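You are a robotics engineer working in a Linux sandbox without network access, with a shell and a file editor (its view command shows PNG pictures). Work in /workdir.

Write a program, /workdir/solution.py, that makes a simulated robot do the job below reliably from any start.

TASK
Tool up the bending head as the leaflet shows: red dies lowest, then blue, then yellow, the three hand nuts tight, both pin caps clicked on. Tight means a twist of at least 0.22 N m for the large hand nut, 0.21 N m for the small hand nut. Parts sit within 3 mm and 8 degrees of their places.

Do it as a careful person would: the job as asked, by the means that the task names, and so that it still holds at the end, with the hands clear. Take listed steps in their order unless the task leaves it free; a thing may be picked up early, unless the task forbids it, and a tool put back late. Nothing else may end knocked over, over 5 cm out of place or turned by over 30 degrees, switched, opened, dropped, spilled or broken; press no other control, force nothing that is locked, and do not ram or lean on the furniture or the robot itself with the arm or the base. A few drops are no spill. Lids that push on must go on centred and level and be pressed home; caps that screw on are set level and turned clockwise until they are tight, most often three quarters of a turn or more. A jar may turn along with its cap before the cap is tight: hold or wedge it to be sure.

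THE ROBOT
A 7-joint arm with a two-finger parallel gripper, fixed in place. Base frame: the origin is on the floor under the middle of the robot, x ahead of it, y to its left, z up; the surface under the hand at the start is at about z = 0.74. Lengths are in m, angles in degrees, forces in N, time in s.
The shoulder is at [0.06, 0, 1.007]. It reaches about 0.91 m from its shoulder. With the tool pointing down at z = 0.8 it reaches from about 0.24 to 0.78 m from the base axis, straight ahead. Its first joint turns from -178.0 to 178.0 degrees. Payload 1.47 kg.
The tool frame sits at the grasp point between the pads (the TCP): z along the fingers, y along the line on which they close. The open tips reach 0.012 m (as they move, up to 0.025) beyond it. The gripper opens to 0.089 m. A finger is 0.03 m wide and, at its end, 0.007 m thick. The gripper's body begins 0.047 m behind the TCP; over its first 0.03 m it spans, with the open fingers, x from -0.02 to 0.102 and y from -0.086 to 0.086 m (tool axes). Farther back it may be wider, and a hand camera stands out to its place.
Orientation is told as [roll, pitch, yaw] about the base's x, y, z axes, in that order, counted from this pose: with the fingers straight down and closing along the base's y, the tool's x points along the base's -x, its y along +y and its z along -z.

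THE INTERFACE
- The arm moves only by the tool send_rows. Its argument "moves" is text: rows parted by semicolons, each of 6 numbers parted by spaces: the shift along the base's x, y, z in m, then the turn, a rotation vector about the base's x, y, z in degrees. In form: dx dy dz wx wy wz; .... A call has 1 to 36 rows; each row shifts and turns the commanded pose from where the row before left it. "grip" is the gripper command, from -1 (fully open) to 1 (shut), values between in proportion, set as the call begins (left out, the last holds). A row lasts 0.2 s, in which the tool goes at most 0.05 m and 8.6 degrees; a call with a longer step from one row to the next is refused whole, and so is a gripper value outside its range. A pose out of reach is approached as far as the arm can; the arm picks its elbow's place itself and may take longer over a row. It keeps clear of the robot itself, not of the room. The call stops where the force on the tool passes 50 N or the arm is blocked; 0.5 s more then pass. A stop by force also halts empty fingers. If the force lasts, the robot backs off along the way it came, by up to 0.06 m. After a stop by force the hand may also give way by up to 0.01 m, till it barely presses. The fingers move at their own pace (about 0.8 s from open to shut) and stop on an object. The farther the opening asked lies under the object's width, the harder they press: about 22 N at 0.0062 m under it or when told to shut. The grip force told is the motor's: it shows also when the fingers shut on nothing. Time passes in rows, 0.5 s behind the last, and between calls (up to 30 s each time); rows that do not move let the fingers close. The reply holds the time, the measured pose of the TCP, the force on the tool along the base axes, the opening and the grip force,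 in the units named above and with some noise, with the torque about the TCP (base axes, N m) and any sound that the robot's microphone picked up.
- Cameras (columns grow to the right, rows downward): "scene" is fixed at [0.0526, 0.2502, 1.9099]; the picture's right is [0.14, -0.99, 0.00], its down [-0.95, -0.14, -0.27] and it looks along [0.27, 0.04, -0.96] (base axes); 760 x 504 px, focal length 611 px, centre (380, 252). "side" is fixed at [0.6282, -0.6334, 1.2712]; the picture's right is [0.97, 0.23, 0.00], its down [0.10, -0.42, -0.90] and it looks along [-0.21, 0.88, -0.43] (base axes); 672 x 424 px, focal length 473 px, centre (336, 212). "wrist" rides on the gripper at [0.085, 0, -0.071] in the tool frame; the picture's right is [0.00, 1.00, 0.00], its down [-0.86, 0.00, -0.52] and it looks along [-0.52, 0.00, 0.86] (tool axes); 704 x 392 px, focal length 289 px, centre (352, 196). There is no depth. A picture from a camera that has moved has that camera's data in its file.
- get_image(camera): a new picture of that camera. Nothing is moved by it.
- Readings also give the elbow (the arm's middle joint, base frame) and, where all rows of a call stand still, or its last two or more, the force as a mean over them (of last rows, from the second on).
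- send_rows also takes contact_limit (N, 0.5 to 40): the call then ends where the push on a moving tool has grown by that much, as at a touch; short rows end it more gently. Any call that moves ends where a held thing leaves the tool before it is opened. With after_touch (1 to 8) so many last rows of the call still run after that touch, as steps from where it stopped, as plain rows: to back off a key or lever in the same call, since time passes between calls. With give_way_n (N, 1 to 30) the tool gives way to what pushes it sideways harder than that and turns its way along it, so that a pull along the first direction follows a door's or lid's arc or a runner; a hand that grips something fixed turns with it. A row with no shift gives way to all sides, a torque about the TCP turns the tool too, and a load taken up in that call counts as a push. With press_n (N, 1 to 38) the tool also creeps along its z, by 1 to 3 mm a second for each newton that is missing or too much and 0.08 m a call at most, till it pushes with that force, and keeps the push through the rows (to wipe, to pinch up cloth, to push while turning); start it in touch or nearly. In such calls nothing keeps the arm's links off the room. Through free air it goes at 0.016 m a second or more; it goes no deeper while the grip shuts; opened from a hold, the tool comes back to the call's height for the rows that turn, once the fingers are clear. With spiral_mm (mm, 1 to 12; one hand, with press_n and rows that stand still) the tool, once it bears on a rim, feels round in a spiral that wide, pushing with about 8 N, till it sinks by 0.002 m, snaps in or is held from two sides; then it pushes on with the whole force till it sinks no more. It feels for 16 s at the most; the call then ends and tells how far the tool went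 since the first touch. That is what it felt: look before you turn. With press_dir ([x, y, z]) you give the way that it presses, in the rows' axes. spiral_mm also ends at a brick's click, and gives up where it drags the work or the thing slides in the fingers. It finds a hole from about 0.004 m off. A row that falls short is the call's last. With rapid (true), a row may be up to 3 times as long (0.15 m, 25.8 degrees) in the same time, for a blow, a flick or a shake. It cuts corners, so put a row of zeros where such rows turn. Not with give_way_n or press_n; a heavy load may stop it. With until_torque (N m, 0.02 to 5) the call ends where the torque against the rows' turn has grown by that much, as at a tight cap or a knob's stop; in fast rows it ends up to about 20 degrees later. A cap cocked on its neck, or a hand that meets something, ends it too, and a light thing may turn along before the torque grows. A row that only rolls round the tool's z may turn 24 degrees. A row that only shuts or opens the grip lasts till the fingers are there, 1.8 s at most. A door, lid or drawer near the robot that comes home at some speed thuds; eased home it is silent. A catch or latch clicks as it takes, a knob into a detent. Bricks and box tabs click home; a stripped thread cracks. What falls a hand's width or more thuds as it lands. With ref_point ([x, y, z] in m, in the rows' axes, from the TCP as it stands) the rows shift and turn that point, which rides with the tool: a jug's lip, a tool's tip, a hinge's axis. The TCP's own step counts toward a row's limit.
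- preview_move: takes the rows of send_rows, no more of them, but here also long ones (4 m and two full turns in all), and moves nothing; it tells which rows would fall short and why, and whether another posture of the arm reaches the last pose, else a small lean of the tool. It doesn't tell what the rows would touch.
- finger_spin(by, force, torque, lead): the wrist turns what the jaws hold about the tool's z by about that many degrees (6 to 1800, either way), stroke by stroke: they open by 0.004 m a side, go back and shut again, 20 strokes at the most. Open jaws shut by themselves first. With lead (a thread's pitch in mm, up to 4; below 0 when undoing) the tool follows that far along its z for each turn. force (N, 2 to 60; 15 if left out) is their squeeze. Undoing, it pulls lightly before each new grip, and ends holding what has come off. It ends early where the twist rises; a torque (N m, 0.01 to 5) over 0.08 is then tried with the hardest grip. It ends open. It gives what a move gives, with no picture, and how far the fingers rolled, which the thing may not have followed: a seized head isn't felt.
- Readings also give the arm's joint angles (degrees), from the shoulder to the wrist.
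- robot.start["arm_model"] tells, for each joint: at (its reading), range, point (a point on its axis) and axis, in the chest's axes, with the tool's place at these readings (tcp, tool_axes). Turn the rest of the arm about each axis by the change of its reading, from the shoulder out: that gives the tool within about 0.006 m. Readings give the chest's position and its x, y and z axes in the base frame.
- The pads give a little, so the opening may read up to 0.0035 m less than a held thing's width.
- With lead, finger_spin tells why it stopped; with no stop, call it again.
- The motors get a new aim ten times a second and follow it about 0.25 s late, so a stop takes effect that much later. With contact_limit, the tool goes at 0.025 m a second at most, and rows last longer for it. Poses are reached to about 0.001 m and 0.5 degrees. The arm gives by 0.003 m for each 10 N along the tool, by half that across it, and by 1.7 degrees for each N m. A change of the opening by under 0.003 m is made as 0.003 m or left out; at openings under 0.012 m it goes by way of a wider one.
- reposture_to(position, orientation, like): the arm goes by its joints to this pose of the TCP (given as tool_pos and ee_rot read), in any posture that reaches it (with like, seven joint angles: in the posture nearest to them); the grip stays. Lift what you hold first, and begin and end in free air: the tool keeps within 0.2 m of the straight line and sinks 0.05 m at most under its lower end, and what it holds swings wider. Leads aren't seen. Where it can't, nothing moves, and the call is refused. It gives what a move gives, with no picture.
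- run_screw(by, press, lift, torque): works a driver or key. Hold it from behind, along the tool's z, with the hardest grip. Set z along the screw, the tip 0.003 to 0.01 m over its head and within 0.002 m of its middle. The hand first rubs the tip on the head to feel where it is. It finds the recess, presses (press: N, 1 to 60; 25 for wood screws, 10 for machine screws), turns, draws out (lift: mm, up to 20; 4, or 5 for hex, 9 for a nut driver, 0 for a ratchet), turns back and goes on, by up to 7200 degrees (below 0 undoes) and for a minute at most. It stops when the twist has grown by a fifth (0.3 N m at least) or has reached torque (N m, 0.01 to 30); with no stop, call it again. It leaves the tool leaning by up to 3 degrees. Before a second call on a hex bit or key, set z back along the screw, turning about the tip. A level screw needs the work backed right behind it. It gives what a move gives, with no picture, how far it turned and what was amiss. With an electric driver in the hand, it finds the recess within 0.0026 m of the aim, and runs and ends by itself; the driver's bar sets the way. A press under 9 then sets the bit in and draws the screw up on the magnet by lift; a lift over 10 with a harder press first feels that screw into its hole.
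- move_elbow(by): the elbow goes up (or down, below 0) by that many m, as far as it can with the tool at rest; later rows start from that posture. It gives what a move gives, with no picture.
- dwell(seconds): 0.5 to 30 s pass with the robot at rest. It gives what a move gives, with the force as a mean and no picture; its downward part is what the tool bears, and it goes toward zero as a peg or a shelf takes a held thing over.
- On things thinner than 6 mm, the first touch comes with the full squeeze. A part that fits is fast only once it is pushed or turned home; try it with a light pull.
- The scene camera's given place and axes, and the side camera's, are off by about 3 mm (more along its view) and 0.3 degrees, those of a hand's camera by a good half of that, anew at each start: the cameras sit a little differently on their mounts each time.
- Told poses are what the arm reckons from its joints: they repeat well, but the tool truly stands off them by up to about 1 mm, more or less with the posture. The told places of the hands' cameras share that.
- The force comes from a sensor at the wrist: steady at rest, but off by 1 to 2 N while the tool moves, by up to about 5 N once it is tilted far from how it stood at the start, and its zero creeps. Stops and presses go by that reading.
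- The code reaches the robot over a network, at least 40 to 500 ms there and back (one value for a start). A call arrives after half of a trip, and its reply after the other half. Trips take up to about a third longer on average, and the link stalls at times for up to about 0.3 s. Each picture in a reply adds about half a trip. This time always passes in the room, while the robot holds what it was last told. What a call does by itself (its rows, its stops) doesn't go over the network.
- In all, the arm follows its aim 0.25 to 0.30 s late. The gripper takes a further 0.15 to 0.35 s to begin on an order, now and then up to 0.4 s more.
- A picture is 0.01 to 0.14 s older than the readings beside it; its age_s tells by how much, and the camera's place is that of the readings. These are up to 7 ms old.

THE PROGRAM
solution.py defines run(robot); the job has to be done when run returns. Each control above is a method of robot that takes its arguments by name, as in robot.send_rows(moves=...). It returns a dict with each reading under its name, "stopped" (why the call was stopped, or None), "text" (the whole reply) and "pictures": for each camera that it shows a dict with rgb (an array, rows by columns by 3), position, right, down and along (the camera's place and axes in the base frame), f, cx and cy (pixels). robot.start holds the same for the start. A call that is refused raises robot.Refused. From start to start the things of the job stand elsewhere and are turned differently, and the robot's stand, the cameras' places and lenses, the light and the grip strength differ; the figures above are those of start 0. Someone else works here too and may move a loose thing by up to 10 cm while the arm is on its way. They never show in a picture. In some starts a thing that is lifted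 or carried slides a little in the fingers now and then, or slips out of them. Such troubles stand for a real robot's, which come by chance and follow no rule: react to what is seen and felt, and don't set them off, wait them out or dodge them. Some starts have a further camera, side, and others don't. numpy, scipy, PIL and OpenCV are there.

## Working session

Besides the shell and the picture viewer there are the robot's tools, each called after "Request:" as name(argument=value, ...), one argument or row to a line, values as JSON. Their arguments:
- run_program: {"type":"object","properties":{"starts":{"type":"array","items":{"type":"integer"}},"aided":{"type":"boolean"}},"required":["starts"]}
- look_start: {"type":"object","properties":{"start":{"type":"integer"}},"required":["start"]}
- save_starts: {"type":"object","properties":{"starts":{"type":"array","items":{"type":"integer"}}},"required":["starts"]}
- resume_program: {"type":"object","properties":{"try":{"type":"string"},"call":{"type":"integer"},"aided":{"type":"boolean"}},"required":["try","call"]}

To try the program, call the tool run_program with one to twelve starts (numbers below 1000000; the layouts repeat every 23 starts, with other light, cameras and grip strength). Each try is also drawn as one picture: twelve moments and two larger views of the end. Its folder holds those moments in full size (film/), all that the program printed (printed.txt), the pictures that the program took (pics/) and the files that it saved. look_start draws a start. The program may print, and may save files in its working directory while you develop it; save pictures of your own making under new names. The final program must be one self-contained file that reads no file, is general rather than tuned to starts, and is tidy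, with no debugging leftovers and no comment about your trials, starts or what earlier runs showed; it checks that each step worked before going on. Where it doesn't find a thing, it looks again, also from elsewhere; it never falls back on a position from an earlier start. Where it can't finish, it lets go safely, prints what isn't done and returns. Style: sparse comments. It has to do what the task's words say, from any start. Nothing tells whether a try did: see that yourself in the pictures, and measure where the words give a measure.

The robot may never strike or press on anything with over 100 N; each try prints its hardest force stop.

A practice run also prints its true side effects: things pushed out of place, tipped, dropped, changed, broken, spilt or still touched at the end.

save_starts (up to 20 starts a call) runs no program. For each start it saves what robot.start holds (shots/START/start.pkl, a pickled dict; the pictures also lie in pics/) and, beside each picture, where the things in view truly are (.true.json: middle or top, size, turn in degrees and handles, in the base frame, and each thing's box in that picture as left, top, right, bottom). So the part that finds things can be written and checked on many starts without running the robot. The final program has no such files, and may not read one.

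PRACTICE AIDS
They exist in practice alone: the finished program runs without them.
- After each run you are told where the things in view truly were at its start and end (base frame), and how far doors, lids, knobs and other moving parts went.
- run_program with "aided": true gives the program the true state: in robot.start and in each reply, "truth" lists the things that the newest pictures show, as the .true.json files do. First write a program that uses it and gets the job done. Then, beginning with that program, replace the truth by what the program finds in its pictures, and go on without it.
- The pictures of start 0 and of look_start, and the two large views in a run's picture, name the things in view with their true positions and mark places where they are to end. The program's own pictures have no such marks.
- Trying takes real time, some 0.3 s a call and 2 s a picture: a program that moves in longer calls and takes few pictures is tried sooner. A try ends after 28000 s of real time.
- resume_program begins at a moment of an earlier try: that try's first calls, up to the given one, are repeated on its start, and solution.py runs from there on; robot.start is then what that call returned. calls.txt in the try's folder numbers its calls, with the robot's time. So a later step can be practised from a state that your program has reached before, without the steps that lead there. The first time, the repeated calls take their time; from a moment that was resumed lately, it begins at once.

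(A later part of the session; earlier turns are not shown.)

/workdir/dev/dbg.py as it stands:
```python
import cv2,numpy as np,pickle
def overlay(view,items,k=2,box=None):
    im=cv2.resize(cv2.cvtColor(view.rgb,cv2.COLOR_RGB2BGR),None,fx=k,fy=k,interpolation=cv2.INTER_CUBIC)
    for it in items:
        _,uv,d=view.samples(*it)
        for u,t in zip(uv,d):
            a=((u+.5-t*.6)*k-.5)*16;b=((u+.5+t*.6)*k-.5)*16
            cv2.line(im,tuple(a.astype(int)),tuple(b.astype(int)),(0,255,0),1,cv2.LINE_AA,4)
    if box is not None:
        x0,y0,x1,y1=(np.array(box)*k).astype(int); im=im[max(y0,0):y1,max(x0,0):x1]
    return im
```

```bash
cd /workdir; cat src/g_handling.py
```

```text
# ---------------------------------------------------------------- taking and putting down

RELEASE = 6.0
STANDOFF = 70.0
PUSH = 50.0
Choice = collections.namedtuple("Choice", "grip part tool opening stops")


def manner(kind, grip):
    """The same for grips that differ only slightly."""
    return kind, grip.skew, *(grip.pose[:3, 1:3] * 1.4).round().flat


class Handler(Bench):
    """Takes loose parts, moving them or turning them over until they can be held for fitting."""

    def __init__(self, robot):
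        super().__init__(robot)
        self.width, self.uses = 0.0, collections.Counter()

    def fitting(self, step, hold, width):
        """For a part held so: its goal and how far above that the hand must let go, or None if it can't be done."""
        folds, options = min(SHAPES[step.kind].folds, 12), []
        for k in range(folds):
            goal = self.head.pose @ step.seat @ turn(z=360 * k / folds)
            end = goal @ inv(hold)
            options.append((abs(wrap(to_polar(end)[3])), goal, end))
        for _, goal, end in sorted(options, key=lambda option: option[0]):
            if self.posture(end) is None or self.posture(shift(z=step.top + 15 - step.seat[2, 3]) @ end) is None:
                continue
            for short in range(0, 46 if step.seat[2, 3] < 100 else 1, 2):
                if self.clearance(shift(z=short) @ end, width + RELEASE, [self.head, *self.fitted]) > 1:
                    return goal, short
        return None

    @staticmethod
    def grip_options(thing):
        """Cost, grip, the part's pose once gripped, and the stops on the bench that remain before it can be fitted."""
        options, turns = [], turns_left(thing.kind)
        for (pose, start), end in itertools.product(readings(thing), turns):
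            for grip in grips(thing.kind, start, end):
                stops = 0 if grip.plain or thing.kind == "drive pin" and end == UPRIGHT else 1 + turns[end]
                pivot = shift(*apply(pose @ grip.pose, (0, 0, 15)))
                unseen_tip = 40 * (thing.kind == "drive pin" and grip.pose[2, 0] < -0.1)
                gripped = pivot @ turn(z=grip.skew) @ inv(pivot) @ pose
                options.append((STOP_COST * stops + grip.cost + unseen_tip, grip, gripped, stops))
        return sorted(options, key=lambda option: option[0])

    def choose_grip(self, thing, step, budget=np.inf, direct=False):
        """The best grip that has room and costs less than the budget; a direct one serves for fitting."""
        things, least, best = self.obstacles(but=thing), budget, None
        for cost, grip, part, stops in self.grip_options(thing):
            if cost >= least or direct and stops:
                break
            T = part @ grip.pose
            joints = self.posture(T)
            if joints is None or self.posture(shift(z=LIFT) @ T) is None:
                continue
            if thing.tipped and self.posture(T @ shift(z=-STANDOFF)) is None:
                cost += 100
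            cost += 0.03 * abs(joints[6]) + max(0, joints[3] - 160) + 0.02 * np.linalg.norm(between(self.arm.aim, T)[3:])
            cost += 60 * self.uses[manner(thing.kind, grip)]
            if cost >= least or grip.skew and gap(apply(part, thing.shape.hull), things) < 4:
                continue
            spares, around = ((25, 40, 54), things + [thing]) if grip.skew else ((12, 7), things)
            room, spare = max((min(3, *(self.clearance(T @ shift(z=-back), grip.width + spare, around)
                                        for back in (0, 20, 45))), spare) for spare in spares)
            if room < 0.3:
                continue
            cost += 4 * (3 - room) + 200 * (room < 1.5) + max(0, 12 - spare)
            if stops == 0 and step:
                fitting = self.fitting(step, inv(grip.pose), grip.width)
                if not fitting and (thing.kind == "drive pin" or direct):
                    continue
                cost, stops = (cost + 0.3 * fitting[1], 0) if fitting else (cost + STOP_COST, 1)
            if cost < least:
                least, best = cost, Choice(grip, part, T, grip.width + spare, stops)
        return best

    def stand_off(self, choice):
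        self.arm.grip(choice.opening)
        self.travel(choice.tool @ shift(z=-STANDOFF))

    def close_in(self, thing, step):
        """Bring the hand before the thing, with a fresh look at it; returns the thing as seen there and a grip."""
        seen_from, steady = None, False
        for look in range(4):
            choice = self.choose_grip(thing, step)
            if seen_from is not None and (not choice or np.linalg.norm(between(seen_from, choice.tool)) < 25):
                return thing, choice
            if choice:
                self.stand_off(choice)
            if thing.tipped or steady:
                return thing, choice
            view = self.view() if choice else self.look_over(thing.middle, 200)
            seen_from = choice.tool if choice else np.eye(4)
            self.loose.remove(thing)
            seen = self.take_in(self.plan(view, thing.middle, 200)) if view else []
            seen = [other for other in seen if other.kind == thing.kind]
            if not seen:
                self.lose(thing)
                raise Setback(f"the {thing.kind} is not where it was")
            place = thing.middle
            thing = min(seen, key=lambda other: np.linalg.norm(other.middle - place) - 200 * other.score)
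            steady = look > 0 and np.linalg.norm(thing.middle - place) < 3
        raise Setback(f"the {thing.kind} keeps changing its place")

    def grasp(self, thing, choice):
        arm, before = self.arm, self.arm.aim
        self.uses[manner(thing.kind, choice.grip)] += 1
        if abs(arm.opening - choice.opening) > 3:
            arm.grip(choice.opening)
        arrived = arm.line(choice.tool @ shift(z=-38)) and arm.arrive(choice.tool, 6)
        if arrived:
            arm.grip(0)
        if not arrived or abs(arm.opening - choice.grip.width) > (2.5 if choice.grip.plain else 7):
            self.lose(thing)
            self.misses.append(thing.middle)
            arm.grip(choice.opening)
            arm.follow(spaced([arm.aim, choice.tool @ shift(z=-38), before], 20))
            raise Setback(f"the {thing.kind} was not gripped")
        hold = inv(arm.pose) @ choice.part
        hold[1, 3] = inv(choice.grip.pose)[1, 3]
        self.held, self.width = Thing(thing.kind, hold, tipped=not choice.grip.plain), arm.opening

    def pick(self, thing, step):
        """Lift a loose thing; returns the grip taken, or None if none has room."""
        thing, choice = self.close_in(thing, step)
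        if choice:
            self.grasp(thing, choice)
            self.loose.remove(thing)
            self.ground = np.vstack([self.ground, thing.middle[:2]])
            if thing.kind == "drive pin" and not thing.tipped:
                self.fixed.append(stand_of(thing))
            self.arm.line(shift(z=LIFT) @ self.arm.aim, 8)
            self.check_hold()
        return choice

    def hold_is_lost(self):
        return self.arm.lost or self.arm.opening < self.width - 8

    def check_hold(self):
        if self.hold_is_lost():
            raise Setback(f"the {self.held.kind} slipped out of the hand")

    def measure_hold(self):
        """See how the part lies in the fingers, where it may have swung or slid; returns the change, None if unclear."""
        held, tool = self.held, self.arm.pose
        view, expected, found = self.view(), tool @ held.pose, []
        if len(view.samples(held.shape.whole, expected)[0]) < 28:
            return None
        spin, dangles = 2 * (held.shape.folds < 360), held.kind == "drive pin"
        pads = tool @ shift(z=tip_depth(self.width) - 10)
        tries = (itertools.product(range(-24, 25, 3), (0,)) if dangles else (),
                 itertools.product(sorted(range(-88, 89, 8), key=abs), (0, 5, 10)))
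        for swing, slide in itertools.chain(*tries):
            T = pads @ shift(z=slide) @ turn(y=swing) @ inv(pads) @ expected
            shape = held.shape.whole if held.tipped or dangles or abs(swing) > 24 else held.shape
            T, share, _ = align(shape, T, [view], (2, 2, 2, 3, 3, spin), (10, 6, 3, 2, 1.5, 1.5))
            found.append((T, share * min(1, len(view.samples(shape, T)[0]) / (70 if dangles else 30)), shape))
            T, held.score, shape = max(found, key=lambda fit: fit[1])
            if (held.score > 0.64 or held.score > 0.5 and abs(swing) > 24) and len(found) > 16 * dangles:
                break
        if held.score < (0.62 if np.linalg.norm(between(expected, T)[3:]) > 6 else 0.5):
            return None
        if np.linalg.norm(between(expected, T)[3:5]) < 1.3:
            level = nudge(T, np.r_[0, 0, 0, between(T, expected)[3:5], 0])
            T = align(shape, level, [view], (1, 1, 1, 0, 0, spin), (2, 1.5, 1.5))[0]
        held.pose = inv(tool) @ T
        return between(expected, T)

    def inland(self, place):
        """How far the place lies within those where things have lain, so surely on the bench."""
        known = np.vstack([self.ground, *(thing.middle[:2] for thing in self.loose)])
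        return cv2.pointPolygonTest(cv2.convexHull(known.astype(np.float32)), tuple(place[:2]), True)

    def free_places(self, near):
        """Places within easy reach, the nearest and roomiest first."""
        places, things = [], self.obstacles()
        for x, y in itertools.product(range(-480, 481, 24), range(-288, 241, 24)):
            place = apply(self.head.pose, (x, y, 0))
            if 330 < np.linalg.norm(place[:2] - SHOULDER[:2]) < 670 and self.inland(place) > 25:
                places.append((np.linalg.norm(place - near) - 12 * min(gap(place[None] + (0, 0, 5), things), 80), place))
        return [place for _, place in sorted(places, key=lambda item: item[0])][:80]

    def placings(self, face, places):
        """Ways to put the held part down on this face: the part lying there, and the tool."""
        held, things, rest = self.held, self.obstacles(), self.held.shape.resting(face)
        tool = rest @ inv(held.pose)
        drop = max(0, 1.5 - apply(tool, hand_points(round(self.width)))[:, 2].min())
        if 180 - tilt_of(tool) > MAX_LEAN + 6 or abs(tool[2, 1]) > 0.55 or drop > 12:
            return
        for place in places:
            side = bearing(place[:2] - SHOULDER[:2])
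            for heading in sorted(range(-120, 121, 30), key=lambda a: abs(wrap(side + a - heading_of(self.arm.aim)))):
                spot = flat(*place, side + heading - heading_of(tool))
                thing, T = Thing(held.kind, spot @ rest, tipped=face != UPRIGHT), spot @ shift(z=drop) @ tool
                if (gap(thing.hull, things) > 16
                        and all(self.posture(P, 158) is not None for P in (T, shift(z=LIFT) @ T, T @ shift(z=-45)))
                        and all(gap(apply(T @ shift(z=-back), hand_points(round(self.width + 12))), things) > 10
                                for back in (0, 40))):
                    yield thing, T

    def choose_placing(self, step):
        """Where to put the held part down: as near to upright as can be, and so that the next grip is a better one."""
        kind, turns, places = self.held.kind, turns_left(self.held.kind), self.free_places(self.arm.aim[:3, 3])
        faces = sorted(turns, key=turns.get)[kind == "drive pin":]
        for face in faces if step else ():
            for thing, T in itertools.islice(self.placings(face, places), 60):
                if self.choose_grip(thing, step, STOP_COST * turns[face] + 110):
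                    return thing, T
        aslant = tuple(-(down(0, 50) @ self.held.pose)[2, :3])
        for face in [*faces, aslant]:
            for placing in self.placings(face, places):
                return placing
        raise Setback(f"there is no room to put down the {kind}")

    def set_down(self, step):
        arm = self.arm
        self.measure_hold()
        thing, T = self.choose_placing(step)
        self.travel(shift(z=LIFT) @ T)
        self.check_hold()
        arm.feel(shift(z=8) @ T, 4)
        arm.feel(shift(z=-1) @ T, 4, 2.5)
        self.let_go(10)
        arm.line(arm.aim @ shift(z=-45), 15)
        self.lose(thing)

    def let_go(self, spare=RELEASE):
        self.arm.grip(self.width + spare)
        self.held = None

    def pushes(self, thing):
        """Ways to push the thing with the shut fingers: the room that it gains, and the tool before and after."""
        things, hull = self.obstacles(but=thing), thing.hull
        least, bottom = min(gap(hull, things), 0) - 2, max(hull[:, 2].min(), self.table)
        body = apply(thing.pose, thing.shape.core).mean(0)
        for heading in range(0, 360, 15):
            way = apply(turn(z=heading), (1, 0, 0))
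            if (min(gap(hull + k * way, things) for k in (10, 25, PUSH)) < least
                    or self.inland(body + PUSH * way) < min(0, self.inland(body) - 10)):
                continue
            behind = body - way * ((body - hull) @ way).max()
            for tip, (swing, back), pitch in itertools.product(np.arange(bottom + 3, hull[:, 2].max() - 3, 5)[:5],
                                                               ((0, 20), (180, 20), (90, 19), (-90, 19)), (0, 25, -20)):
                lane = np.r_[behind[:2], tip + 0.25 * abs(pitch)] + np.outer(np.arange(-back, 30), way)
                T = shift(*lane[0]) @ down(heading + swing, pitch) @ shift(z=-tip_depth(0))
                path = [T @ shift(z=-45), T @ shift(z=-20), *(shift(*k * way) @ T for k in (0, 20, 40, PUSH + 5))]
                if (thing.distance(lane + (0, 0, 3)).min() < 0
                        and all(self.clearance(P, 0, things + [thing] * (k < 3)) > 2 for k, P in enumerate(path))
                        and all(self.posture(P) is not None for P in path[::5])):
                    yield gap(hull + PUSH * way, things) - 0.5 * (tip - bottom), T, path[-1]
                    break

    def shove(self, thing):
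        """Push a thing that offers no grip toward open ground; False if there is no way to."""
        arm, push = self.arm, max(self.pushes(thing), key=lambda push: push[0], default=None)
        if push:
            _, start, end = push
            arm.grip(0)
            self.travel(start @ shift(z=-STANDOFF))
            if arm.arrive(start, 5):
                arm.feel(end, 8)
            arm.line(arm.aim @ shift(z=-STANDOFF), 15)
            self.lose(thing)
            arm.grip(FULL_OPENING)
        return bool(push)

    def make_room(self, thing):
        """Move the thing's nearest neighbour away, or else push the thing."""
        others = [other for other in self.loose if other is not thing and other.kind != "drive pin"]
        other = min(others, key=lambda other: gap(thing.hull, [other]), default=None)
        if thing.tipped and self.shove(thing):
            return
        if other and gap(thing.hull, [other]) < 70 and self.pick(other, None):
            self.set_down(None)
        elif not self.shove(thing):
            self.lose(thing)
            self.misses.append(thing.middle)
            raise Setback(f"the {thing.kind} cannot be gripped")

    def take(self, step):
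        """Take the step's part, first moving it or a neighbour if it can't be taken properly where it lies."""
        for _ in range(6):
            thing = self.locate(step.kind)
            choice = self.pick(thing, step)
            if not choice:
                self.make_room(self.locate(step.kind))
            elif choice.stops:
                self.set_down(step)
            else:
                return
        raise Setback(f"the {step.kind} is still not held for fitting")
```

```bash
cd /workdir; cat src/f_bench.py; cat src/b_arm.py
```

```text
# ---------------------------------------------------------------- looking and moving

LIFT = 44.0
SURE = 0.7
PATIENCE_S = 1200
MIDDLE = 0, -70, 0
STATIONS = (-380, 100), (-380, -130), (0, -190), (380, -130), (380, 100), (0, 130)


def stand_of(pin):
    return Thing("stand", shift(z=-5) @ pin.pose)


class Setback(Exception):
    """Something went wrong that a fresh try at the step may put right."""


class Failure(Exception):
    """The job cannot go on."""


class Bench:
    """What is known of the bench, and moves that keep clear of it."""

    def __init__(self, robot):
        self.robot, self.arm = robot, Arm(robot)
        self.lens, self.table = np.eye(4), 740.0
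        self.head = self.outlook = self.before = None
        self.fixed, self.fitted, self.loose = [], [], []
        self.column = Thing("column", shift(*SHOULDER[:2], 700))
        self.wanted = {step.kind for step in leaflet_steps()}
        self.held = None
        self.ground = np.zeros((0, 2))
        self.strays, self.misses = {}, []
        self.deadline = time.process_time() + PATIENCE_S

    def view(self, camera="wrist"):
        picture = self.robot.get_image(camera=camera)["pictures"][camera]
        if camera != "wrist":
            return View(picture)
        view = View(picture, self.arm.opening)
        view.pose = view.pose @ self.lens
        return view

    def obstacles(self, but=None):
        loose = [thing for thing in self.loose if thing is not but]
        stands = [stand_of(thing) for thing in self.loose if thing.kind == "drive pin" and not thing.tipped]
        return [self.column, *self.fixed, *self.fitted, *loose, *stands, *self.strays.values()]

    def tall_things(self):
        return [thing for thing in self.obstacles()[1:] if thing.hull[:, 2].max() > self.table + 32]

    def clearance(self, T, opening, things):
        hand = apply(T, hand_points(round(opening)))
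        return min(gap(hand, things), hand[:, 2].min() - self.table + 1.5)

    def posture(self, T, fold_limit=172):
        """The joint angles for this pose, if it is in reach with the forearm clear of tall things."""
        kinematics = self.arm.kinematics
        joints = kinematics.solve(T)
        if joints is None or joints[3] > fold_limit or gap(kinematics.forearm(joints), self.tall_things()) < 56:
            return None
        return joints

    def headroom(self, T, things):
        """How far to raise this pose so that the hand and its load pass over everything."""
        points = apply(T, hand_points(round(self.arm.opening)))
        if self.held:
            points = np.vstack([points, apply(T @ self.held.pose, self.held.shape.hull)])
        lift = max(0.0, self.table + (LIFT if self.held else 60) - points[:, 2].min())
        while lift < 330 and gap(points + (0, 0, lift), things) < 14:
            lift += 10
        return lift

    def within_reach(self, polar):
        for _ in range(20):
            if self.arm.kinematics.reaches(from_polar(polar)):
                break
            polar = polar + np.eye(6)[1] * 6 * np.sign(480 - polar[1])
        return from_polar(polar)

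    def travel(self, goal):
        """Swing round the shoulder to the goal, as high as the things on the way call for."""
        arm = self.arm
        a, b = to_polar(arm.aim), to_polar(goal)
        b[0] = a[0] + wrap(b[0] - a[0])
        a[3] = wrap(a[3] + arm.joints[6]) - arm.joints[6]
        n = int(max(np.abs(b - a) / (3, 30, 60, 7, 7, 7))) + 1
        way, tall = np.linspace(a, b, n + 1), self.tall_things()
        if self.held:
            way[1:-1, 2] = min(a[2], b[2])
        needs = way[:, 2] + [self.headroom(from_polar(p), tall) for p in way]
        apart = np.maximum(np.abs(np.arange(n + 1)[:, None] - np.arange(n + 1)) - 1, 0)
        needs = np.max(needs - (35 if self.held else 20) * apart, 1)
        way[:, 2] = np.minimum(np.maximum.accumulate(needs), np.maximum.accumulate(needs[::-1])[::-1])
        path = spaced([arm.aim, *map(self.within_reach, [*way, b])], 26 if self.held else 36)
        if not arm.follow(path + [self.within_reach(b)] * 2):
            raise Setback("the move was stopped: " + str(arm.reply["stopped"]))
        if abs(arm.joints[2]) > 35 and not self.held:
            arm.raise_elbow()
        arm.settle()

    def lookout(self, target, distance, heading, pitch):
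        """The tool pose whose camera looks at the target."""
        T = down(heading, pitch)
        return shift(*(target - apply(T @ LENS, (0, -0.08 * distance, distance)))) @ T

    def look_from(self, T, room):
        """A view from this pose, if the hand has that much room there."""
        if self.posture(T, fold_limit=158) is None or self.clearance(T, self.arm.opening, self.obstacles()) < room:
            return None
        self.travel(T)
        return self.view()

    def look_over(self, target, distance):
        """A view of the target from above, or from as near to above as the arm gets."""
        side = bearing(target[:2] - SHOULDER[:2])
        views = (self.look_from(self.lookout(target, distance + farther, side, pitch), 30)
                 for farther, pitch in itertools.product((0, 60, 120), (31, 20, 42, 8, 54, -5, 66)))
        return next(filter(None, views), None)

    def overlook(self, T):
        """Go by the joints to a pose high over the bench, with the elbow upright."""
        if not self.arm.jump(T, self.arm.kinematics.solve(T)):
            raise Setback("the arm was stopped on its way up")

    def survey(self):
        """A plan of the bench, always from the same place and with the arm in the same posture."""
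        arm = self.arm
        if np.abs(arm.joints[[2, 4]]).max() > 65:
            arm.line(shift(z=max(1, 1080 - arm.aim[2, 3])) @ arm.aim)
        else:
            self.travel(self.outlook)
        self.overlook(self.outlook)
        return self.plan(self.view(), apply(self.head.pose, MIDDLE), 600)

    def find_head(self):
        side = to_polar(self.arm.aim)[0]
        for swing in (0, 45, -45, 85, -85):
            self.overlook(from_polar(np.array([side + swing, 470, 1130, 0, 0, -25])))
            views = [self.view(camera) for camera in ("scene", "wrist")]
            plans = [Plan(view, view.on_plane(view.centre, self.table + 25), 750) for view in views]
            heads = [head for plan in plans for head in plan.find("head", self.table)]
            self.head = max(heads, key=lambda head: head.score, default=None)
            if self.head and self.head.score > 0.45:
                self.fixed = [self.head]
                self.find_leaflet(plans)
                return
        raise Setback("the bending head was not found")

    def find_leaflet(self, plans):
        leaflets = [thing for thing in self.fixed if thing.kind == "leaflet"]
        leaflets += [thing for plan in plans for thing in plan.find("leaflet", self.table) if thing.score > 0.4]
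        self.fixed = [self.head, *sorted(leaflets, key=lambda thing: -thing.score)[:1]]

    def calibrate(self):
        """Fit the head and the hand camera's mount together, from views all round."""
        head = self.head
        view = self.look_over(apply(head.pose, (0, 60, 0)), 400)
        if view:
            plan = Plan(view, apply(head.pose, (0, 100, 25)), 400)
            head.pose = max(plan.find("head", self.table) + [Thing("head", head.pose, 0.3)], key=lambda t: t.score).pose
            self.find_leaflet([plan])
        views = [self.look_from(self.lookout(apply(head.pose, (5, 0, 90)), 215, yaw_of(head.pose) + heading, pitch), 12)
                 for heading, pitch in ((90, 28), (140, -12), (185, 0), (150, 25), (90, 0), (35, 22), (-5, 0))]
        views = list(filter(None, views))
        head.pose, share, step = align(head.shape, head.pose, views, (8, 8, 8, 0, 0, 2), (12, 8, 5, 3, 2, 1.5, 1.5),
                                       lens_freedom=(2, 2, 3, 0.3, 0.3, 0.3))
        if len(views) < 3 or share < 0.5:
            raise Setback("the bending head could not be measured")
        self.lens, self.table = nudge(np.eye(4), step), head.pose[2, 3]
        self.ground = apply(head.pose, head.shape.corners[0])[:, :2]
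        if not self.look_over(apply(head.pose, MIDDLE), 480):
            raise Failure("the bench is out of reach")
        self.outlook = self.arm.aim

    def on_bench(self, place):
        x, y, _ = apply(inv(self.head.pose), place)
        return (abs(x) < 700 and abs(y) < 420 and gap(place[None], [self.column]) > 50
                and gap(place[None], [thing for thing in self.fixed if thing.kind == "leaflet"]) > 4)

    def plan(self, view, centre, reach):
        return Plan(view, np.r_[centre[:2], self.table + 25], reach)

    def take_in(self, plan):
        """Bring the list of loose things up to date from a view; returns those that it shows upright."""
        screens, seen = self.fixed + self.fitted, []
        for kind in sorted(self.wanted):
            floor, count = self.table + 5 * (kind == "drive pin"), 7 if SHAPES[kind].probes[0][0] == "dark" else 3
            seen += [thing for thing in plan.find(kind, floor, count, screens)
                     if thing.score > 0.5 and self.on_bench(thing.middle)]
        unseen = [thing for thing in self.loose if thing.tipped or not plan.shows(thing, screens + self.loose)]
        self.loose = []
        for thing in sorted(seen + unseen, key=lambda t: 0.2 * (t in unseen) - t.score - 0.004 * t.shape.radius - t.tipped):
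            others = [other for other in self.obstacles() if other.kind != "stand" or thing.kind != "drive pin"]
            if thing.tipped or not any(overlap(thing, other) for other in others if other not in self.fitted):
                self.loose.append(thing)
        return [thing for thing in self.loose if thing in seen]

    def sweep(self, near):
        """Plans of the whole bench, beginning near this place."""
        targets = [apply(self.head.pose, (*place, 0)) for place in STATIONS]
        first = np.argmin([np.linalg.norm(target - near) for target in targets])
        for target in targets[first:] + targets[:first]:
            view = self.look_over(target, 340)
            if view:
                yield self.plan(view, target, 340)

    def screens_near(self, place):
        return [thing for thing in self.obstacles()[1:]
                if thing.kind != "stand" and gap(place[None], [thing]) < 100 and thing.score > 0.75 * (thing in self.loose)]

    def suspects(self, kind, plan):
        """Places in the plan where a thing of this kind may be lying any way up, the likeliest first."""
        unsure = [thing for thing in self.take_in(plan) if thing.kind == kind or thing.score < 0.75]
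        self.loose = [thing for thing in self.loose if thing.kind != kind or thing not in unsure]
        found = [thing for thing in unsure if thing.kind == kind and thing.score > SURE]
        for place, size in plan.patches(plan.bench(), [thing for thing in self.obstacles()[1:] if thing not in unsure]):
            if size < 2.5 * SHAPES[kind].radius + 50 and self.on_bench(place):
                poses = lying_poses(SHAPES[kind], np.r_[place[:2], self.table])
                found.append(best_fit(kind, [plan], poses, min(36, 12 + size / 2), [0], self.screens_near(place), 4))
        return [thing.middle for thing in sorted(found, key=lambda thing: -thing.score) if thing.score > 0.42][:3]

    def changes(self, plan, near):
        """Places on the head or the bench where something may show that wasn't there when the step began."""
        places = []
        for place, _ in plan.patches(plan.changed(self.before), self.fixed[1:])[:4]:
            ray = np.linspace(plan.eye, plan.view.on_plane(plan.view.project(place), self.table), 200)
            away = np.min([thing.distance(ray) for thing in (self.head, *self.fitted)], 0)
            grazes, lands = (np.flatnonzero(np.r_[away[:-1] < margin, True])[0] for margin in (22, 0))
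            places += [ray[lands - 4]] + [ray[grazes]] * int(lands - grazes > 22)
        return sorted(filter(self.on_bench, places), key=lambda place: np.linalg.norm((place - near)[:2]))

    def leads(self, stray):
        """Lists of places at which to look for a part that got away."""
        plan = self.survey()
        del self.strays[stray.kind]
        changes = self.changes(plan, stray.middle)
        yield [stray.middle, *changes] if stray.score else [*changes, stray.middle]
        for plan in self.sweep(stray.middle):
            yield self.suspects(stray.kind, plan)
        yield self.suspects(stray.kind, self.plan(self.view("scene"), self.head.middle, 700))

    def identify(self, kind, place, views):
        """The pose that best fits a thing of this kind near the place, be it lying, lodged or leaning."""
        shape, floor, screens = SHAPES[kind], np.r_[place[:2], self.table], self.screens_near(place)
        span, lifts = 54 if kind == "drive pin" else 24, max(0, place[2] - self.table - 45) + np.arange(0, 55, 6)
        plans = [self.plan(view.discount(screens), place, 160) for view in views]
        thing = best_fit(kind, plans, lying_poses(shape, floor), span, [0], screens)
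        if thing.score < SURE:
            others = (best_fit(kind, plans, lying_poses(shape, floor), span, lifts, screens, 10),
                      best_fit(kind, plans, leaning_poses(shape, floor), span - 6, lifts[::2], screens, 10))
            thing = max(thing, *others, key=lambda fit: fit.score + 0.03 * (fit is thing))
        thing.pose = laid_flat(thing, self.table)
        thing.tipped = tilt_of(thing.pose) > 1 or thing.pose[2, 3] > self.table + 1
        return thing

    def examine(self, kind, place):
        """Look at a place from above and from three sides; returns the best fit for a thing of this kind there."""
        view = self.look_over(place, 220)
        seen = self.take_in(self.plan(view, place, 150)) if view else []
        here = [thing for thing in self.loose if thing.kind == kind and np.linalg.norm((thing.middle - place)[:2]) < 40]
        for thing in seen if kind not in ALIKE_UPSIDE_DOWN else ():
            if thing.kind == kind and thing.score > (SURE if kind == "drive pin" else 0.85):
                return thing
        self.loose = [thing for thing in self.loose if thing not in here]
        side = bearing(place[:2] - SHOULDER[:2])
        outlooks = (0, 0), (110, 0), (-110, 0), (60, 8), (-60, 8), (0, 54), (0, 31), (35, 42), (-35, 42), (0, 66)
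        views = (self.look_from(self.lookout(place, distance, side + heading, pitch), 25)
                 for distance, (heading, pitch) in itertools.product((190, 250), outlooks))
        views = list(itertools.islice(filter(None, views), 3))
        return self.identify(kind, place, views) if views else Thing(kind, shift(*place), 0.0)

    def search(self, stray):
        """The likeliest sighting of a part that got away; one where the hand has already missed it counts for less."""
        def merit(thing):
            return thing.score - 0.07 * sum(np.linalg.norm(thing.middle - place) < 25 for place in self.misses)

        best = Thing(stray.kind, stray.pose, 0.0)
        for places in self.leads(stray):
            for place in places:
                if time.process_time() > self.deadline:
                    raise Failure(f"the search for the {stray.kind} takes too long")
                best = max(best, self.examine(stray.kind, place), key=merit)
                if merit(best) > SURE:
                    break
            if merit(best) > 0.48:
                break
        if best.score < 0.4:
            raise Setback(f"the {stray.kind} was not found")
        return best

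    def lose(self, thing, rests=True):
        """From now on the thing has to be found anew; it may rest where it was."""
        self.loose = [other for other in self.loose if other is not thing]
        self.strays[thing.kind] = Thing(thing.kind, thing.pose, float(rests))

    def locate(self, kind):
        """A loose thing of this kind, after finding whatever has got away."""
        if kind not in self.strays and not any(thing.kind == kind for thing in self.loose):
            self.lose(Thing(kind, self.head.pose), False)
        for stray in list(self.strays.values()):
            try:
                thing = self.search(stray)
            except Setback:
                self.lose(stray, False)
                raise
            self.loose = [thing] + [other for other in self.loose
                                    if other.kind != thing.kind and other.score > 0.75 or not overlap(thing, other)]
        found = [thing for thing in self.loose if thing.kind == kind]
        if not found:
            raise Setback(f"the {kind} is not where it was")
        return max(found, key=lambda thing: thing.score + thing.tipped)


# ---------------------------------------------------------------- the arm

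FULL_OPENING = 88.7
SHOULDER = np.array([60.0, 0.0, 1007.0])
LENS = shift(85, 0, -71) @ turn(y=-31.1) @ turn(z=90)


def tip_depth(opening):
    """How far the finger tips reach beyond the TCP."""
    return float(np.interp(opening, [0, 22, 33, 44, 56, 67, 78, 89], [24.5, 24.8, 24.4, 23.5, 21.8, 19.4, 16.2, 12.2]))


def finger_boxes(opening, bulge=15.0):
    """Corners of the boxes that make up both fingers and their links, in the tool frame."""
    tip, face, knuckle = tip_depth(opening), opening / 2, 57 + 0.36 * opening
    slices = [(tip, face, face + 7), (tip - 7, face, face + 7), (tip - 7.5, face, face + bulge),
              (tip - 41, face, face + 16), (-38 - 0.28 * opening, face - 8, knuckle)]
    return [np.array([(x, side * y, z) for x in (-16, 16) for z, *span in pair for y in span])
            for side in (-1, 1) for pair in zip(slices, slices[1:])]


def skin(corners, pitch):
    """Points on the faces of a box."""
    c = np.array(corners, float).reshape(2, 2, 2, 3)
    steps = [np.linspace(0, 1, int(np.linalg.norm(np.diff(c, axis=k), axis=3).max() / pitch) + 2) for k in range(3)]
    grid = np.stack(np.meshgrid(*steps), -1).reshape(-1, 3)
    grid = grid[(grid % 1 == 0).any(1)]
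    return np.einsum("ni,nj,nk,ijkd->nd", *(np.c_[1 - g, g] for g in grid.T), c)


@functools.cache
def hand_points(opening):
    """Points all over the fingers, the palm, the camera and the housing."""
    boxes = (((-25.5, 30), (-50, 50), (-46.5, -60)), ((30, 48), (-23, 23), (-52, -80)),
             ((48, 105), (-21, 21), (-64, -105)), ((-56, -20), (-31, 31), (-80, -120)))
    rings = (-66, 25.5, 55), (-80, 26, 56), (-92, 32, 56), (-108, 38, 55), (-125, 42, 50), (-150, 46, 46), (-190, 50, 50)
    ring = np.sign(arc(0, 0, 1, 40)) * np.abs(arc(0, 0, 1, 40)) ** 0.6
    return np.vstack([*(skin(box, 6) for box in finger_boxes(opening)),
                      *(skin(list(itertools.product(*box)), 8) for box in boxes),
                      *(raised(ring * (x, y), z) for z, x, y in rings)])


class Kinematics:
    def __init__(self, start):
        model, chest = start["arm_model"], np.array(start["chest position"])
        self.zero, self.limits = np.array(model["at"]), np.array(model["range"])
        self.points, self.axes = (np.array(model["point"]) + chest) * 1000, unit(np.array(model["axis"]))
        self.tool = shift(*(np.array(model["tcp"]) + chest) * 1000)
        self.tool[:3, :3] = Rotation.from_matrix(np.array(model["tool_axes"]).T).as_matrix()

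    def forward(self, joints):
        R, t, axes, points = np.eye(3), np.zeros(3), [], []
        for axis, point, angle in zip(self.axes, self.points, np.radians(joints - self.zero)):
            axes.append(R @ axis)
            points.append(R @ point + t)
            R = R @ cv2.Rodrigues(axis * angle)[0]
            t = points[-1] - R @ point
        T = shift(*t)
        T[:3, :3] = R
        return T @ self.tool, np.array(axes), np.array(points)

    def solutions(self, T):
        """Joint angles for the pose with the elbow upright: with the wrist bent down, then with it bent up."""
        wrist = T[:3, 3] - 200 * T[:3, 2] - SHOULDER
        for bend in (60, -40) if np.linalg.norm(wrist) < 750 else ():
            joints = np.array([bearing(wrist), 20, 0, 80, 0, bend, wrap(bearing(wrist) - heading_of(T))])
            for _ in range(20):
                at, axes, points = self.forward(joints)
                error = between(at, T) * (1, 1, 1, 5, 5, 5)
                if np.abs(error).max() < 0.3:
                    break
                J = np.vstack([np.radians(np.cross(axes, at[:3, 3] - points)).T, 5 * axes.T])
                J[:, 2] = 0
                step = J.T @ np.linalg.solve(J @ J.T + 0.01 * np.eye(6), error)
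                joints = joints + step * min(1, 20 / np.abs(step).max())
                joints[:6] = np.clip(joints[:6], self.limits[:6, 0] + 4, self.limits[:6, 1] - 4)
            if joints[3] < 36 and abs(joints[4]) < 90:
                return
            if np.abs(error).max() < 0.3 and 36 < joints[3] < 172:
                yield np.r_[joints[:6], wrap(joints[6])]

    def reaches(self, T):
        return next(self.solutions(T), None) is not None

    def solve(self, T):
        """Joint angles for the pose that the arm gets to without flipping its wrist, or None."""
        for joints in self.solutions(T):
            if abs(joints[4]) < 115 and joints[5] > 12:
                return joints if abs(joints[6]) < 150 else None
        return None

    def forearm(self, joints):
        """Points along the middle of the forearm and the wrist."""
        elbow, _, wrist, flange = self.forward(joints)[2][3:]
        return np.vstack([np.linspace(elbow, wrist, 8), (wrist + flange) / 2])


def heading_of(T):
    return bearing(T[:2, 1]) + 90


def to_polar(T):
    """Bearing, radius and height about the shoulder; the wrist's roll and the lean as seen from there."""
    side = bearing(T[:2, 3] - SHOULDER[:2])
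    R = turn(z=-side) @ T
    axis = np.cross((0, 0, -1), R[:3, 2])
    lean = unit(axis) * np.degrees(np.arctan2(np.linalg.norm(axis), -R[2, 2]))
    return np.r_[side, np.linalg.norm(T[:2, 3] - SHOULDER[:2]), T[2, 3], yaw_of(turn(*-lean) @ R), lean[:2]]


def from_polar(p):
    return flat(*SHOULDER[:2], p[2], p[0]) @ shift(p[1]) @ turn(*p[4:]) @ down(p[3])


def spaced(poses, pace):
    """The path through the poses in steps that fit into a row."""
    path = []
    for a, b in zip(poses, poses[1:]):
        step = between(a, b)
        n = int(np.ceil(max(np.linalg.norm(step[:3]) / pace, np.linalg.norm(step[3:]) / 8)))
        path += [nudge(a, step * k / n) for k in range(1, n + 1)]
    return path


class Arm:
    """Keeps track of the commanded pose, which the rows count from, beside the measured one."""

    def __init__(self, robot):
        self.robot, self.kinematics = robot, Kinematics(robot.start)
        self.clicks, self.lost = 0, False
        self.read(robot.start)
        self.aim = self.pose

    def read(self, reply):
        self.reply = reply
        self.pose = shift(*np.array(reply["tool_pos"]) * 1000)
        self.pose[:3, :3] = (Rotation.from_euler("xyz", reply["ee_rot"], degrees=True).as_matrix()
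                             @ np.diag([-1.0, 1, -1]))
        self.opening = reply["gripper_width"] * 1000
        self.force, self.twist = np.array(reply["ft_force"]), reply["torque"][2]
        self.clicks += any(sound in str(reply.get("heard")) for sound in ("snap", "click"))
        self.joints = np.array(reply["joint angles"])
        self.lost |= "left the tool" in str(reply["stopped"])
        return not reply["stopped"]

    def rows(self, steps, **options):
        text = ";".join(" ".join("%.6f" % v for v in np.r_[s[:3] / 1000, s[3:]]) for s in np.array(steps, float))
        return self.read(self.robot.send_rows(moves=text, **options))

    def follow(self, poses, **options):
        """One row to each pose; False if the call was stopped."""
        for i in range(0, len(poses), 36):
            path = [self.aim] + list(poses[i:i + 36])
            done = self.rows([between(a, b) for a, b in zip(path, path[1:])], **options)
            if not done or np.linalg.norm(between(self.pose, path[-1])) > 12:
                self.aim = self.stopped_on(path) if "contact_limit" in options else self.pose
                return False
            self.aim = path[-1]
        return True

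    def stopped_on(self, path):
        """After a touch the commanded pose lies on the path, as far along as the tool got."""
        nearest = []
        for a, b in zip(path, path[1:]):
            step = between(a, b)
            share = (self.pose - a)[:3, 3] @ step[:3] / (step[:3] @ step[:3] + 1e-9)
            nearest.append(nudge(a, step * np.clip(share, 0, 1)))
        return min(nearest, key=lambda T: np.linalg.norm(between(T, self.pose)))

    def settle(self):
        """At rest in free air the commanded pose can't be far from the measured one."""
        slack = np.array([0.5, 0.5, 0.7, 0.15, 0.15, 0.15])
        self.aim = nudge(self.pose, np.clip(between(self.pose, self.aim), -slack, slack))

    def line(self, T, pace=30.0, **options):
        return self.follow(spaced([self.aim, T], pace), **options)

    def feel(self, T, limit, pace=5.0):
        """Go toward T gently; False if something was touched on the way."""
        return self.line(T, pace, contact_limit=limit)

    def arrive(self, T, limit, pace=5.0):
        """Like feel, but a touch right at the end is no harm."""
        return self.feel(T, limit, pace) or np.linalg.norm((self.pose - T)[:3, 3]) < 2.5

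    def jump(self, T, joints):
        angles = Rotation.from_matrix(T[:3, :3] @ np.diag([-1.0, 1, -1])).as_euler("xyz", degrees=True)
        done = self.read(self.robot.reposture_to(position=(T[:3, 3] / 1000).tolist(), orientation=angles.tolist(),
                                                 like=joints.tolist()))
        self.aim = T if done else self.pose
        return done

    def raise_elbow(self):
        self.read(self.robot.move_elbow(by=0.2))

    def grip(self, opening):
        self.rows([np.zeros(6)], grip=float(np.clip(1 - 2 * opening / FULL_OPENING, -1, 1)))
        self.lost = False

    def spin(self, angle, lead, torque):
        """Run a nut down by strokes of the wrist; False once it resists."""
        done = self.read(self.robot.finger_spin(by=angle, force=15, torque=torque, lead=lead))
        self.aim = self.pose
        return done
```

```bash
cd /workdir; ls runs/027_start43 runs/027_start41 | head -40; cat runs/027_start43/printed.txt; cat runs/027_start41/printed.txt; head -c 1500 runs/027_start43/calls.txt; wc -l runs/027_start4[13]/calls.txt; cat dev/wrap.py; cat mk.sh
```

```text
runs/027_start41:
calls.txt
film
film.png
pics
printed.txt
solution.py

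runs/027_start43:
calls.txt
film
film.png
pics
printed.txt
solution.py
Setback: the red bend die is not on its seat.
Setback: the red bend die is not on its seat.
Setback: the red bend die is not on its seat.
Setback: the red bend die is not on its seat.
Setback: the red bend die is not on its seat.
Setback: the red bend die is not on its seat.
Setback: the red bend die is not on its seat.
Setback: the red bend die is not on its seat.
Setback: the red bend die is not on its seat.
Setback: the red bend die is not on its seat.
Giving up: the red bend die could not be fitted.
Not fitted: red bend die, blue bend die, yellow bend die, drive pin, red clamp die, blue clamp die, yellow clamp die, red wiper die, blue wiper die, yellow wiper die, red pressure die, blue pressure die, yellow pressure die, pin cap, pin cap, small hand nut, tie bar, large hand nut, large hand nut.
Setback: the yellow pressure die slipped out of the hand.
Setback: the pin cap is not where it was.
Setback: the pin cap is not where it was.
Setback: the pin cap is not where it was.
Setback: the pin cap is not where it was.
Setback: the pin cap is not where it was.
Setback: the pin cap is not where it was.
Setback: the pin cap is not where it was.
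Setback: the pin cap is not where it was.
Setback: the pin cap is not where it was.
Setback: the pin cap is not where it was.
Giving up: the pin cap could not be fitted.
Not fitted: pin cap, small hand nut, tie bar, large hand nut, large hand nut.
1 0.9 s send_rows
2 4.4 s reposture_to
3 4.5 s get_image
4 4.7 s get_image
5 12.1 s send_rows
6 12.2 s get_image
7 15.1 s send_rows
8 15.2 s get_image
9 19.4 s send_rows
10 19.5 s get_image
11 22.3 s send_rows
12 22.4 s get_image
13 26.0 s send_rows
14 26.2 s get_image
15 29.6 s send_rows
16 29.7 s get_image
17 33.1 s send_rows
18 33.2 s get_image
19 35.8 s send_rows
20 36.0 s get_image
21 40.5 s send_rows
22 40.6 s get_image
23 43.2 s send_rows
24 43.3 s get_image
25 49.2 s send_rows
26 50.3 s move_elbow
27 50.4 s get_image
28 54.3 s send_rows
29 54.5 s get_image
30 59.2 s send_rows
31 59.3 s get_image
32 64.5 s send_rows
33 64.6 s get_image
34 69.2 s send_rows
35 69.3 s get_image
36 74.9 s send_rows
37 76.2 s reposture_to
38 76.3 s get_image
39 80.4 s send_rows
40 85.1 s send_rows
41 85.2 s get_image
42 87.8 s send_rows
43 90.7 s send_rows
44 92.2 s move_elbow
45 92.3 s get_image
46 94.6 s send_rows
47 96.9 s send_rows
48 98.9 s send_rows
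49 100.8 s send_rows
50 107.9 s send_rows
51 108.0 s get_image
52 108.9 s send_rows
53 112.4 s send_rows
54 117.3 s send_rows
55 119.0 s send_rows
56 123.8 s send_rows
57 125.2 s send_rows
58 130.1 s send_rows
59 131.7 s send_rows
60 136.6 s send_rows
61 137.4 s send_rows
62 139.1 s send_rows
63 141.0 s send_rows
64 142.7 s send_rows
65 142.8 s get_image
66 144.6 s send_rows
67 149.1 s send_rows
68 151.0 s send_rows
69 153.6 s send_rows
70 155.7 s send_rows
71 157.7 s send_rows
72 157.8 s get_image
73 158.9 s send_rows
74 161.0 s send_rows  555 runs/027_start41/calls.txt
  312 runs/027_start43/calls.txt
  867 total


import sys,pickle,time,traceback; sys.path.insert(0,'/workdir/dev')
from dbg import overlay
WALL=1500; DROP=0; DROPP={}; DROPROWS=12; SEED=0
np.set_printoptions(precision=2,suppress=True,linewidth=200)
import builtins; bprint=builtins.print
def print(*a,**k):
    if str(a[0]).startswith('Setback') and DROP: return
    bprint(*a,**k)
class Proxy:
    def __init__(s,r): s.r=r; s.t0=time.time(); s.n=0; s.start=r.start; s.Refused=r.Refused; s.log=open('log.txt','w',buffering=1); s.job=None; s.cap=None; s.pics=[]; s.drops=0; s.done=set(); s.rng=np.random.default_rng(int(r.start['pictures']['wrist']['rgb'].sum())+SEED)
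    def __getattr__(s,name):
        f=getattr(s.r,name)
        def call(**k):
            j=s.job
            if time.time()-s.t0>WALL and not(j and j.held): raise RuntimeError('WALL')
            if s.cap and (s.n>s.cap[0] or time.process_time()>s.cap[1]) and not j.held and name=='get_image': s.cap=None; raise Failure('CAP')
            if name=='send_rows' and DROP and j is not None and j.held and not j.arm.lost and sys._getframe(3).f_code.co_name=='travel' and s.drops<DROP and j.held.kind not in s.done and sys._getframe(5).f_code.co_name in('bring','set_down') and k['moves'].count(';')>6 and s.rng.random()<DROPP.get(family(j.held.kind),DROPP.get('other',0)):
                rows=k['moves'].split(';'); c=int(s.rng.integers(1,max(2,min(len(rows)-4,DROPROWS)))); s.drops+=1
                f(moves=';'.join(rows[:c])); f(moves=';'.join(rows[c:c+3]),grip=1-2*(j.width+8)/88.7); r=f(moves='0 0 0 0 0 0',grip=1); s.n+=3
                r['stopped']='a held thing left the tool'; m=('INJECT',j.held.kind,apply(inv(j.head.pose),np.array(r['tool_pos'])*1000).round(),'call',s.n); say(*m); bprint(*m); s.done.add(j.held.kind)
            else: s.n+=1; r=f(**k)
            if 'tool_pos' in r:
                p=np.array(r['tool_pos'])*1000; j=s.job
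                if j is not None and j.head is not None: p=apply(inv(j.head.pose),p)
                extra=[l for l in r['text'].split('\n') if l and not l.startswith(('time','tool_pos','ee_rot','ft_force','torque','gripper_width','grasp_force','joint','elbow','chest','mean force'))]; extra=[e.replace(': the force on the tool changed by as much as was asked; the commanded pose now lies on the row\'s line, as far along as the tool got',' touch') for e in extra]
                print(s.n,'%.1f'%r['time'],name if name!='send_rows' else sys._getframe(3).f_code.co_name,k.get('moves','').count(';')+1,{a:round(float(b),2) for a,b in k.items() if a not in('moves','like','position','orientation')} or '',p.round(1),'F',r['ft_force'],'M',r['torque'],'w',round(r['gripper_width']*1000,1),r['grasp_force'],'q',np.round(r['joint angles']).astype(int),extra or '',file=s.log)
            elif 'pictures' in r:
                print(s.n,name,k,file=s.log)
            return r
        return call
def say(*a): print('   #',*a,file=PX.log)
def ab(t): return ''.join(w[0] for w in t.kind.split())
def hd(j,T): return apply(inv(j.head.pose),T[:3,3]).round(2)
class Dev(Job):
    def travel(s,goal):
        st=s.arm.settle; s.arm.settle=lambda:(np.abs(between(s.arm.pose,s.arm.aim)[:3]).max()>.9 and say('off',between(s.arm.pose,s.arm.aim)),st())
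        try: super().travel(goal)
        finally: del s.arm.settle
    def view(s,camera='wrist'):
        v=super().view(camera); s.last=v
        PX.pics.append((PX.n,camera,cv2.imencode('.png',v.rgb)[1],v.pose,v.f,v.centre,s.arm.opening,s.arm.pose,s.held and (s.held.kind,s.held.pose))); return v
    def snap(s,things,tag,screens=(),whole=False):
        v=s.last; im=overlay(v,[(t.shape.whole if whole else t.shape,t.pose,[o for o in screens if o is not t]) for t in things],1.3)
        for t in things: cv2.putText(im,'%s %.2f'%(''.join(w[0] for w in t.kind.split()),t.score),tuple(np.clip(v.project(t.middle)*1.3+(12,0),-999,9999).astype(int).tolist()),0,.45,(0,255,255),1)
        cv2.imwrite('%04d_%s.jpg'%(PX.n,tag.replace(' ','_')),im)
    def take_in(s,plan):
        t=time.time(); r=super().take_in(plan); s.snap(r,'look'); say('look %.1fs'%(time.time()-t),[(ab(t),round(float(t.score),2)) for t in r],'known',len(s.loose)); return r
    def changes(s,plan,near):
        r=super().changes(plan,near); say('changes',[apply(inv(s.head.pose),p).round().tolist() for p in r])
        im=plan.image.copy(); im[plan.changed(s.before)&(plan.colours['table']<.5)]*=(1,.3,1); cv2.imwrite('%04d_chg.jpg'%PX.n,np.clip(im,0,255).astype(np.uint8)[::-1,:,::-1]); return r
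    def suspects(s,kind,plan):
        t=time.time(); r=super().suspects(kind,plan); say('suspects',kind,[apply(inv(s.head.pose),p).round().tolist() for p in r],'%.1fs'%(time.time()-t)); return r
    def examine(s,kind,place):
        t0=time.time(); t=super().examine(kind,place); say('examine',kind,(apply(inv(s.head.pose),t.middle).round(),'down',-t.pose[2,:3],'%.2f'%t.score,t.tipped),'%.1fs'%(time.time()-t0))
        s.snap([t] if t else [],'exam '+kind,whole=True); return t
    def grasp(s,thing,c):
        say('grip',thing.kind,apply(inv(s.head.pose),thing.middle).round(),to_polar(c.tool).round(),'cost %.0f w %.0f skew %d stops %s open %.0f'%(c.grip.cost,c.grip.width,c.grip.skew,c.stops,c.opening)); super().grasp(thing,c)
    def set_down(s,step):
        t=time.time(); k=s.held.kind; super().set_down(step); th=s.strays[k]; say('setdown',th.kind,apply(inv(s.head.pose),th.middle).round(),'down',-th.pose[2,:3],'%.0fs'%(time.time()-t))
    def shove(s,t):
        n=PX.n; r=super().shove(t); say('shove',t.kind,r,'from call',n); return r
    def calibrate(s):
        h=s.head.pose; super().calibrate(); say('head',s.head.pose[:3,3],yaw_of(s.head.pose),between(h,s.head.pose),'lens',between(np.eye(4),s.lens),[(t.kind,round(float(t.score),2)) for t in s.fixed]); s.last.pose=s.last.pose@s.lens; s.snap(s.fixed,'calib')
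    def measure_hold(s):
        c=super().measure_hold(); R=s.arm.pose[:3,:3].T; say('hold',s.held.kind,'change(tool)',c is not None and (R@c[:3],R@c[3:]),'%.2f'%s.held.score); s.snap([Thing(s.held.kind,s.arm.pose@s.held.pose,s.held.score)],'hold '+s.held.kind); return c
    def lower(s,step,end,short):
        n=PX.n; r=super().lower(step,end,short); say('lower',step.kind,'end',apply(inv(s.head.pose),end[:3,3]),'short',short,r,'calls',PX.n-n); return r
    def inspect(s,step):
        t=super().inspect(step)
        if not t: say('seat',step.kind,None); s.snap([],'noseat'); return t
        say('seat',step.kind,between(step.seat,inv(s.head.pose)@t.pose),'%.2f'%t.score); s.snap([t],'seat '+step.kind,[s.head,*s.fitted]); return t
    def tighten(s):
        r=super().tighten(); say('twist',r); return r
    def screw_down(s,step):
        if not globals().get('NOSPIN'): return super().screw_down(step)
        s.let_go(9); s.withdraw()
    def seated(s,step,t): return globals().get('NOSPIN') and step.kind in TIGHT or super().seated(step,t)
    def fit(s,step,thing):
        try: super().fit(step,thing)
        except Setback as e:
            say('SETBACK',e); s.dump('r%d'%PX.n); cv2.imwrite('%04d_rec.jpg'%PX.n,s.view().rgb[:,:,::-1]); raise
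    def dump(s,tag):
        d={k:v for k,v in s.__dict__.items() if k not in('robot','arm','solve','last','steps','travel','before','deadline')}
        enc=lambda v:('T',v.kind,v.pose,v.score,v.tipped) if isinstance(v,Thing) else [enc(x) for x in v] if isinstance(v,list) else {k:enc(x) for k,x in v.items()} if type(v) is dict else v
        a={k:v for k,v in s.arm.__dict__.items() if k not in('robot','kinematics','reply')}
        pickle.dump(({k:enc(v) for k,v in d.items()},a,{k:v for k,v in PX.start0.items() if k!='pictures'},PX.n),open('state_%s.pkl'%tag,'wb')); say('STATE',tag,'call',PX.n)
def revive(robot,path):
    d,a,st,n=pickle.load(open(path,'rb')); PX.start=PX.start0=st; PX.n=n; j=Dev(PX); j.arm.__dict__.update(a)
    if not a: j.arm.rest(); j.arm.aim=j.arm.pose
    dec=lambda v:Thing(*v[1:]) if isinstance(v,tuple) and v[0]=='T' else [dec(x) for x in v] if isinstance(v,list) else {k:dec(x) for k,x in v.items()} if type(v) is dict else v
    j.__dict__.update({k:dec(v) for k,v in d.items()}); j.head=j.fixed[0]; return j
def run(robot):
    global PX
    PX=Proxy(robot); PX.start0=robot.start; t0=time.time()
    try:
        if RESUME: PX.job=j=revive(robot,RESUME)
        else: PX.job=j=Dev(PX); j.prepare()
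        if 'before' in globals(): before(j)
        while len(j.fitted)<min(UNTIL,len(j.steps)):
            j.dump(len(j.fitted)); step=j.steps[len(j.fitted)]; d0=PX.drops; t1=time.time(); PX.cap=DROP and (PX.n+230,time.process_time()+500); n1=PX.n
            try:
                j.do(step)
                if PX.drops>d0: print('OK',step.kind,'%.0fs'%(time.time()-t1),PX.n-n1)
            except Failure as e:
                if not DROP: raise
                PX.cap=None; j.strays={}; print('FAIL',step.kind,e,'call',PX.n); say('FAIL',e); fam=family(step.kind)
                skip={'bend die':['drive pin','tie bar','large hand nut'],'wiper die':['small hand nut'],'pressure die':['pin cap'],'tie bar':['large hand nut']}.get(fam,[])+[fam]
                n=len(j.fitted); j.steps=j.steps[:n]+[s for s in j.steps[n:] if family(s.kind) not in skip]
                if j.held: j.let_go(); j.withdraw()
        j.dump(len(j.fitted))
        if 'extra' in globals(): extra(j)
        print('fitted',len(j.fitted))
    except Exception: print(traceback.format_exc()[-900:])
    finally: pickle.dump(PX.pics,open('pics.pkl','wb')); print('calls',PX.n,'real %.0f s cpu %.0f'%(time.time()-t0,time.process_time()))
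#!/bin/bash
# usage: mk.sh UNTIL [RESUME] [extra.py]
cd /workdir; cat src/*.py dev/wrap.py $3 > solution.py
echo "UNTIL=$1; RESUME='$2'; NOSPIN=${NOSPIN:-0}" >> solution.py
python3 -c "import ast;ast.parse(open('solution.py').read())"
```

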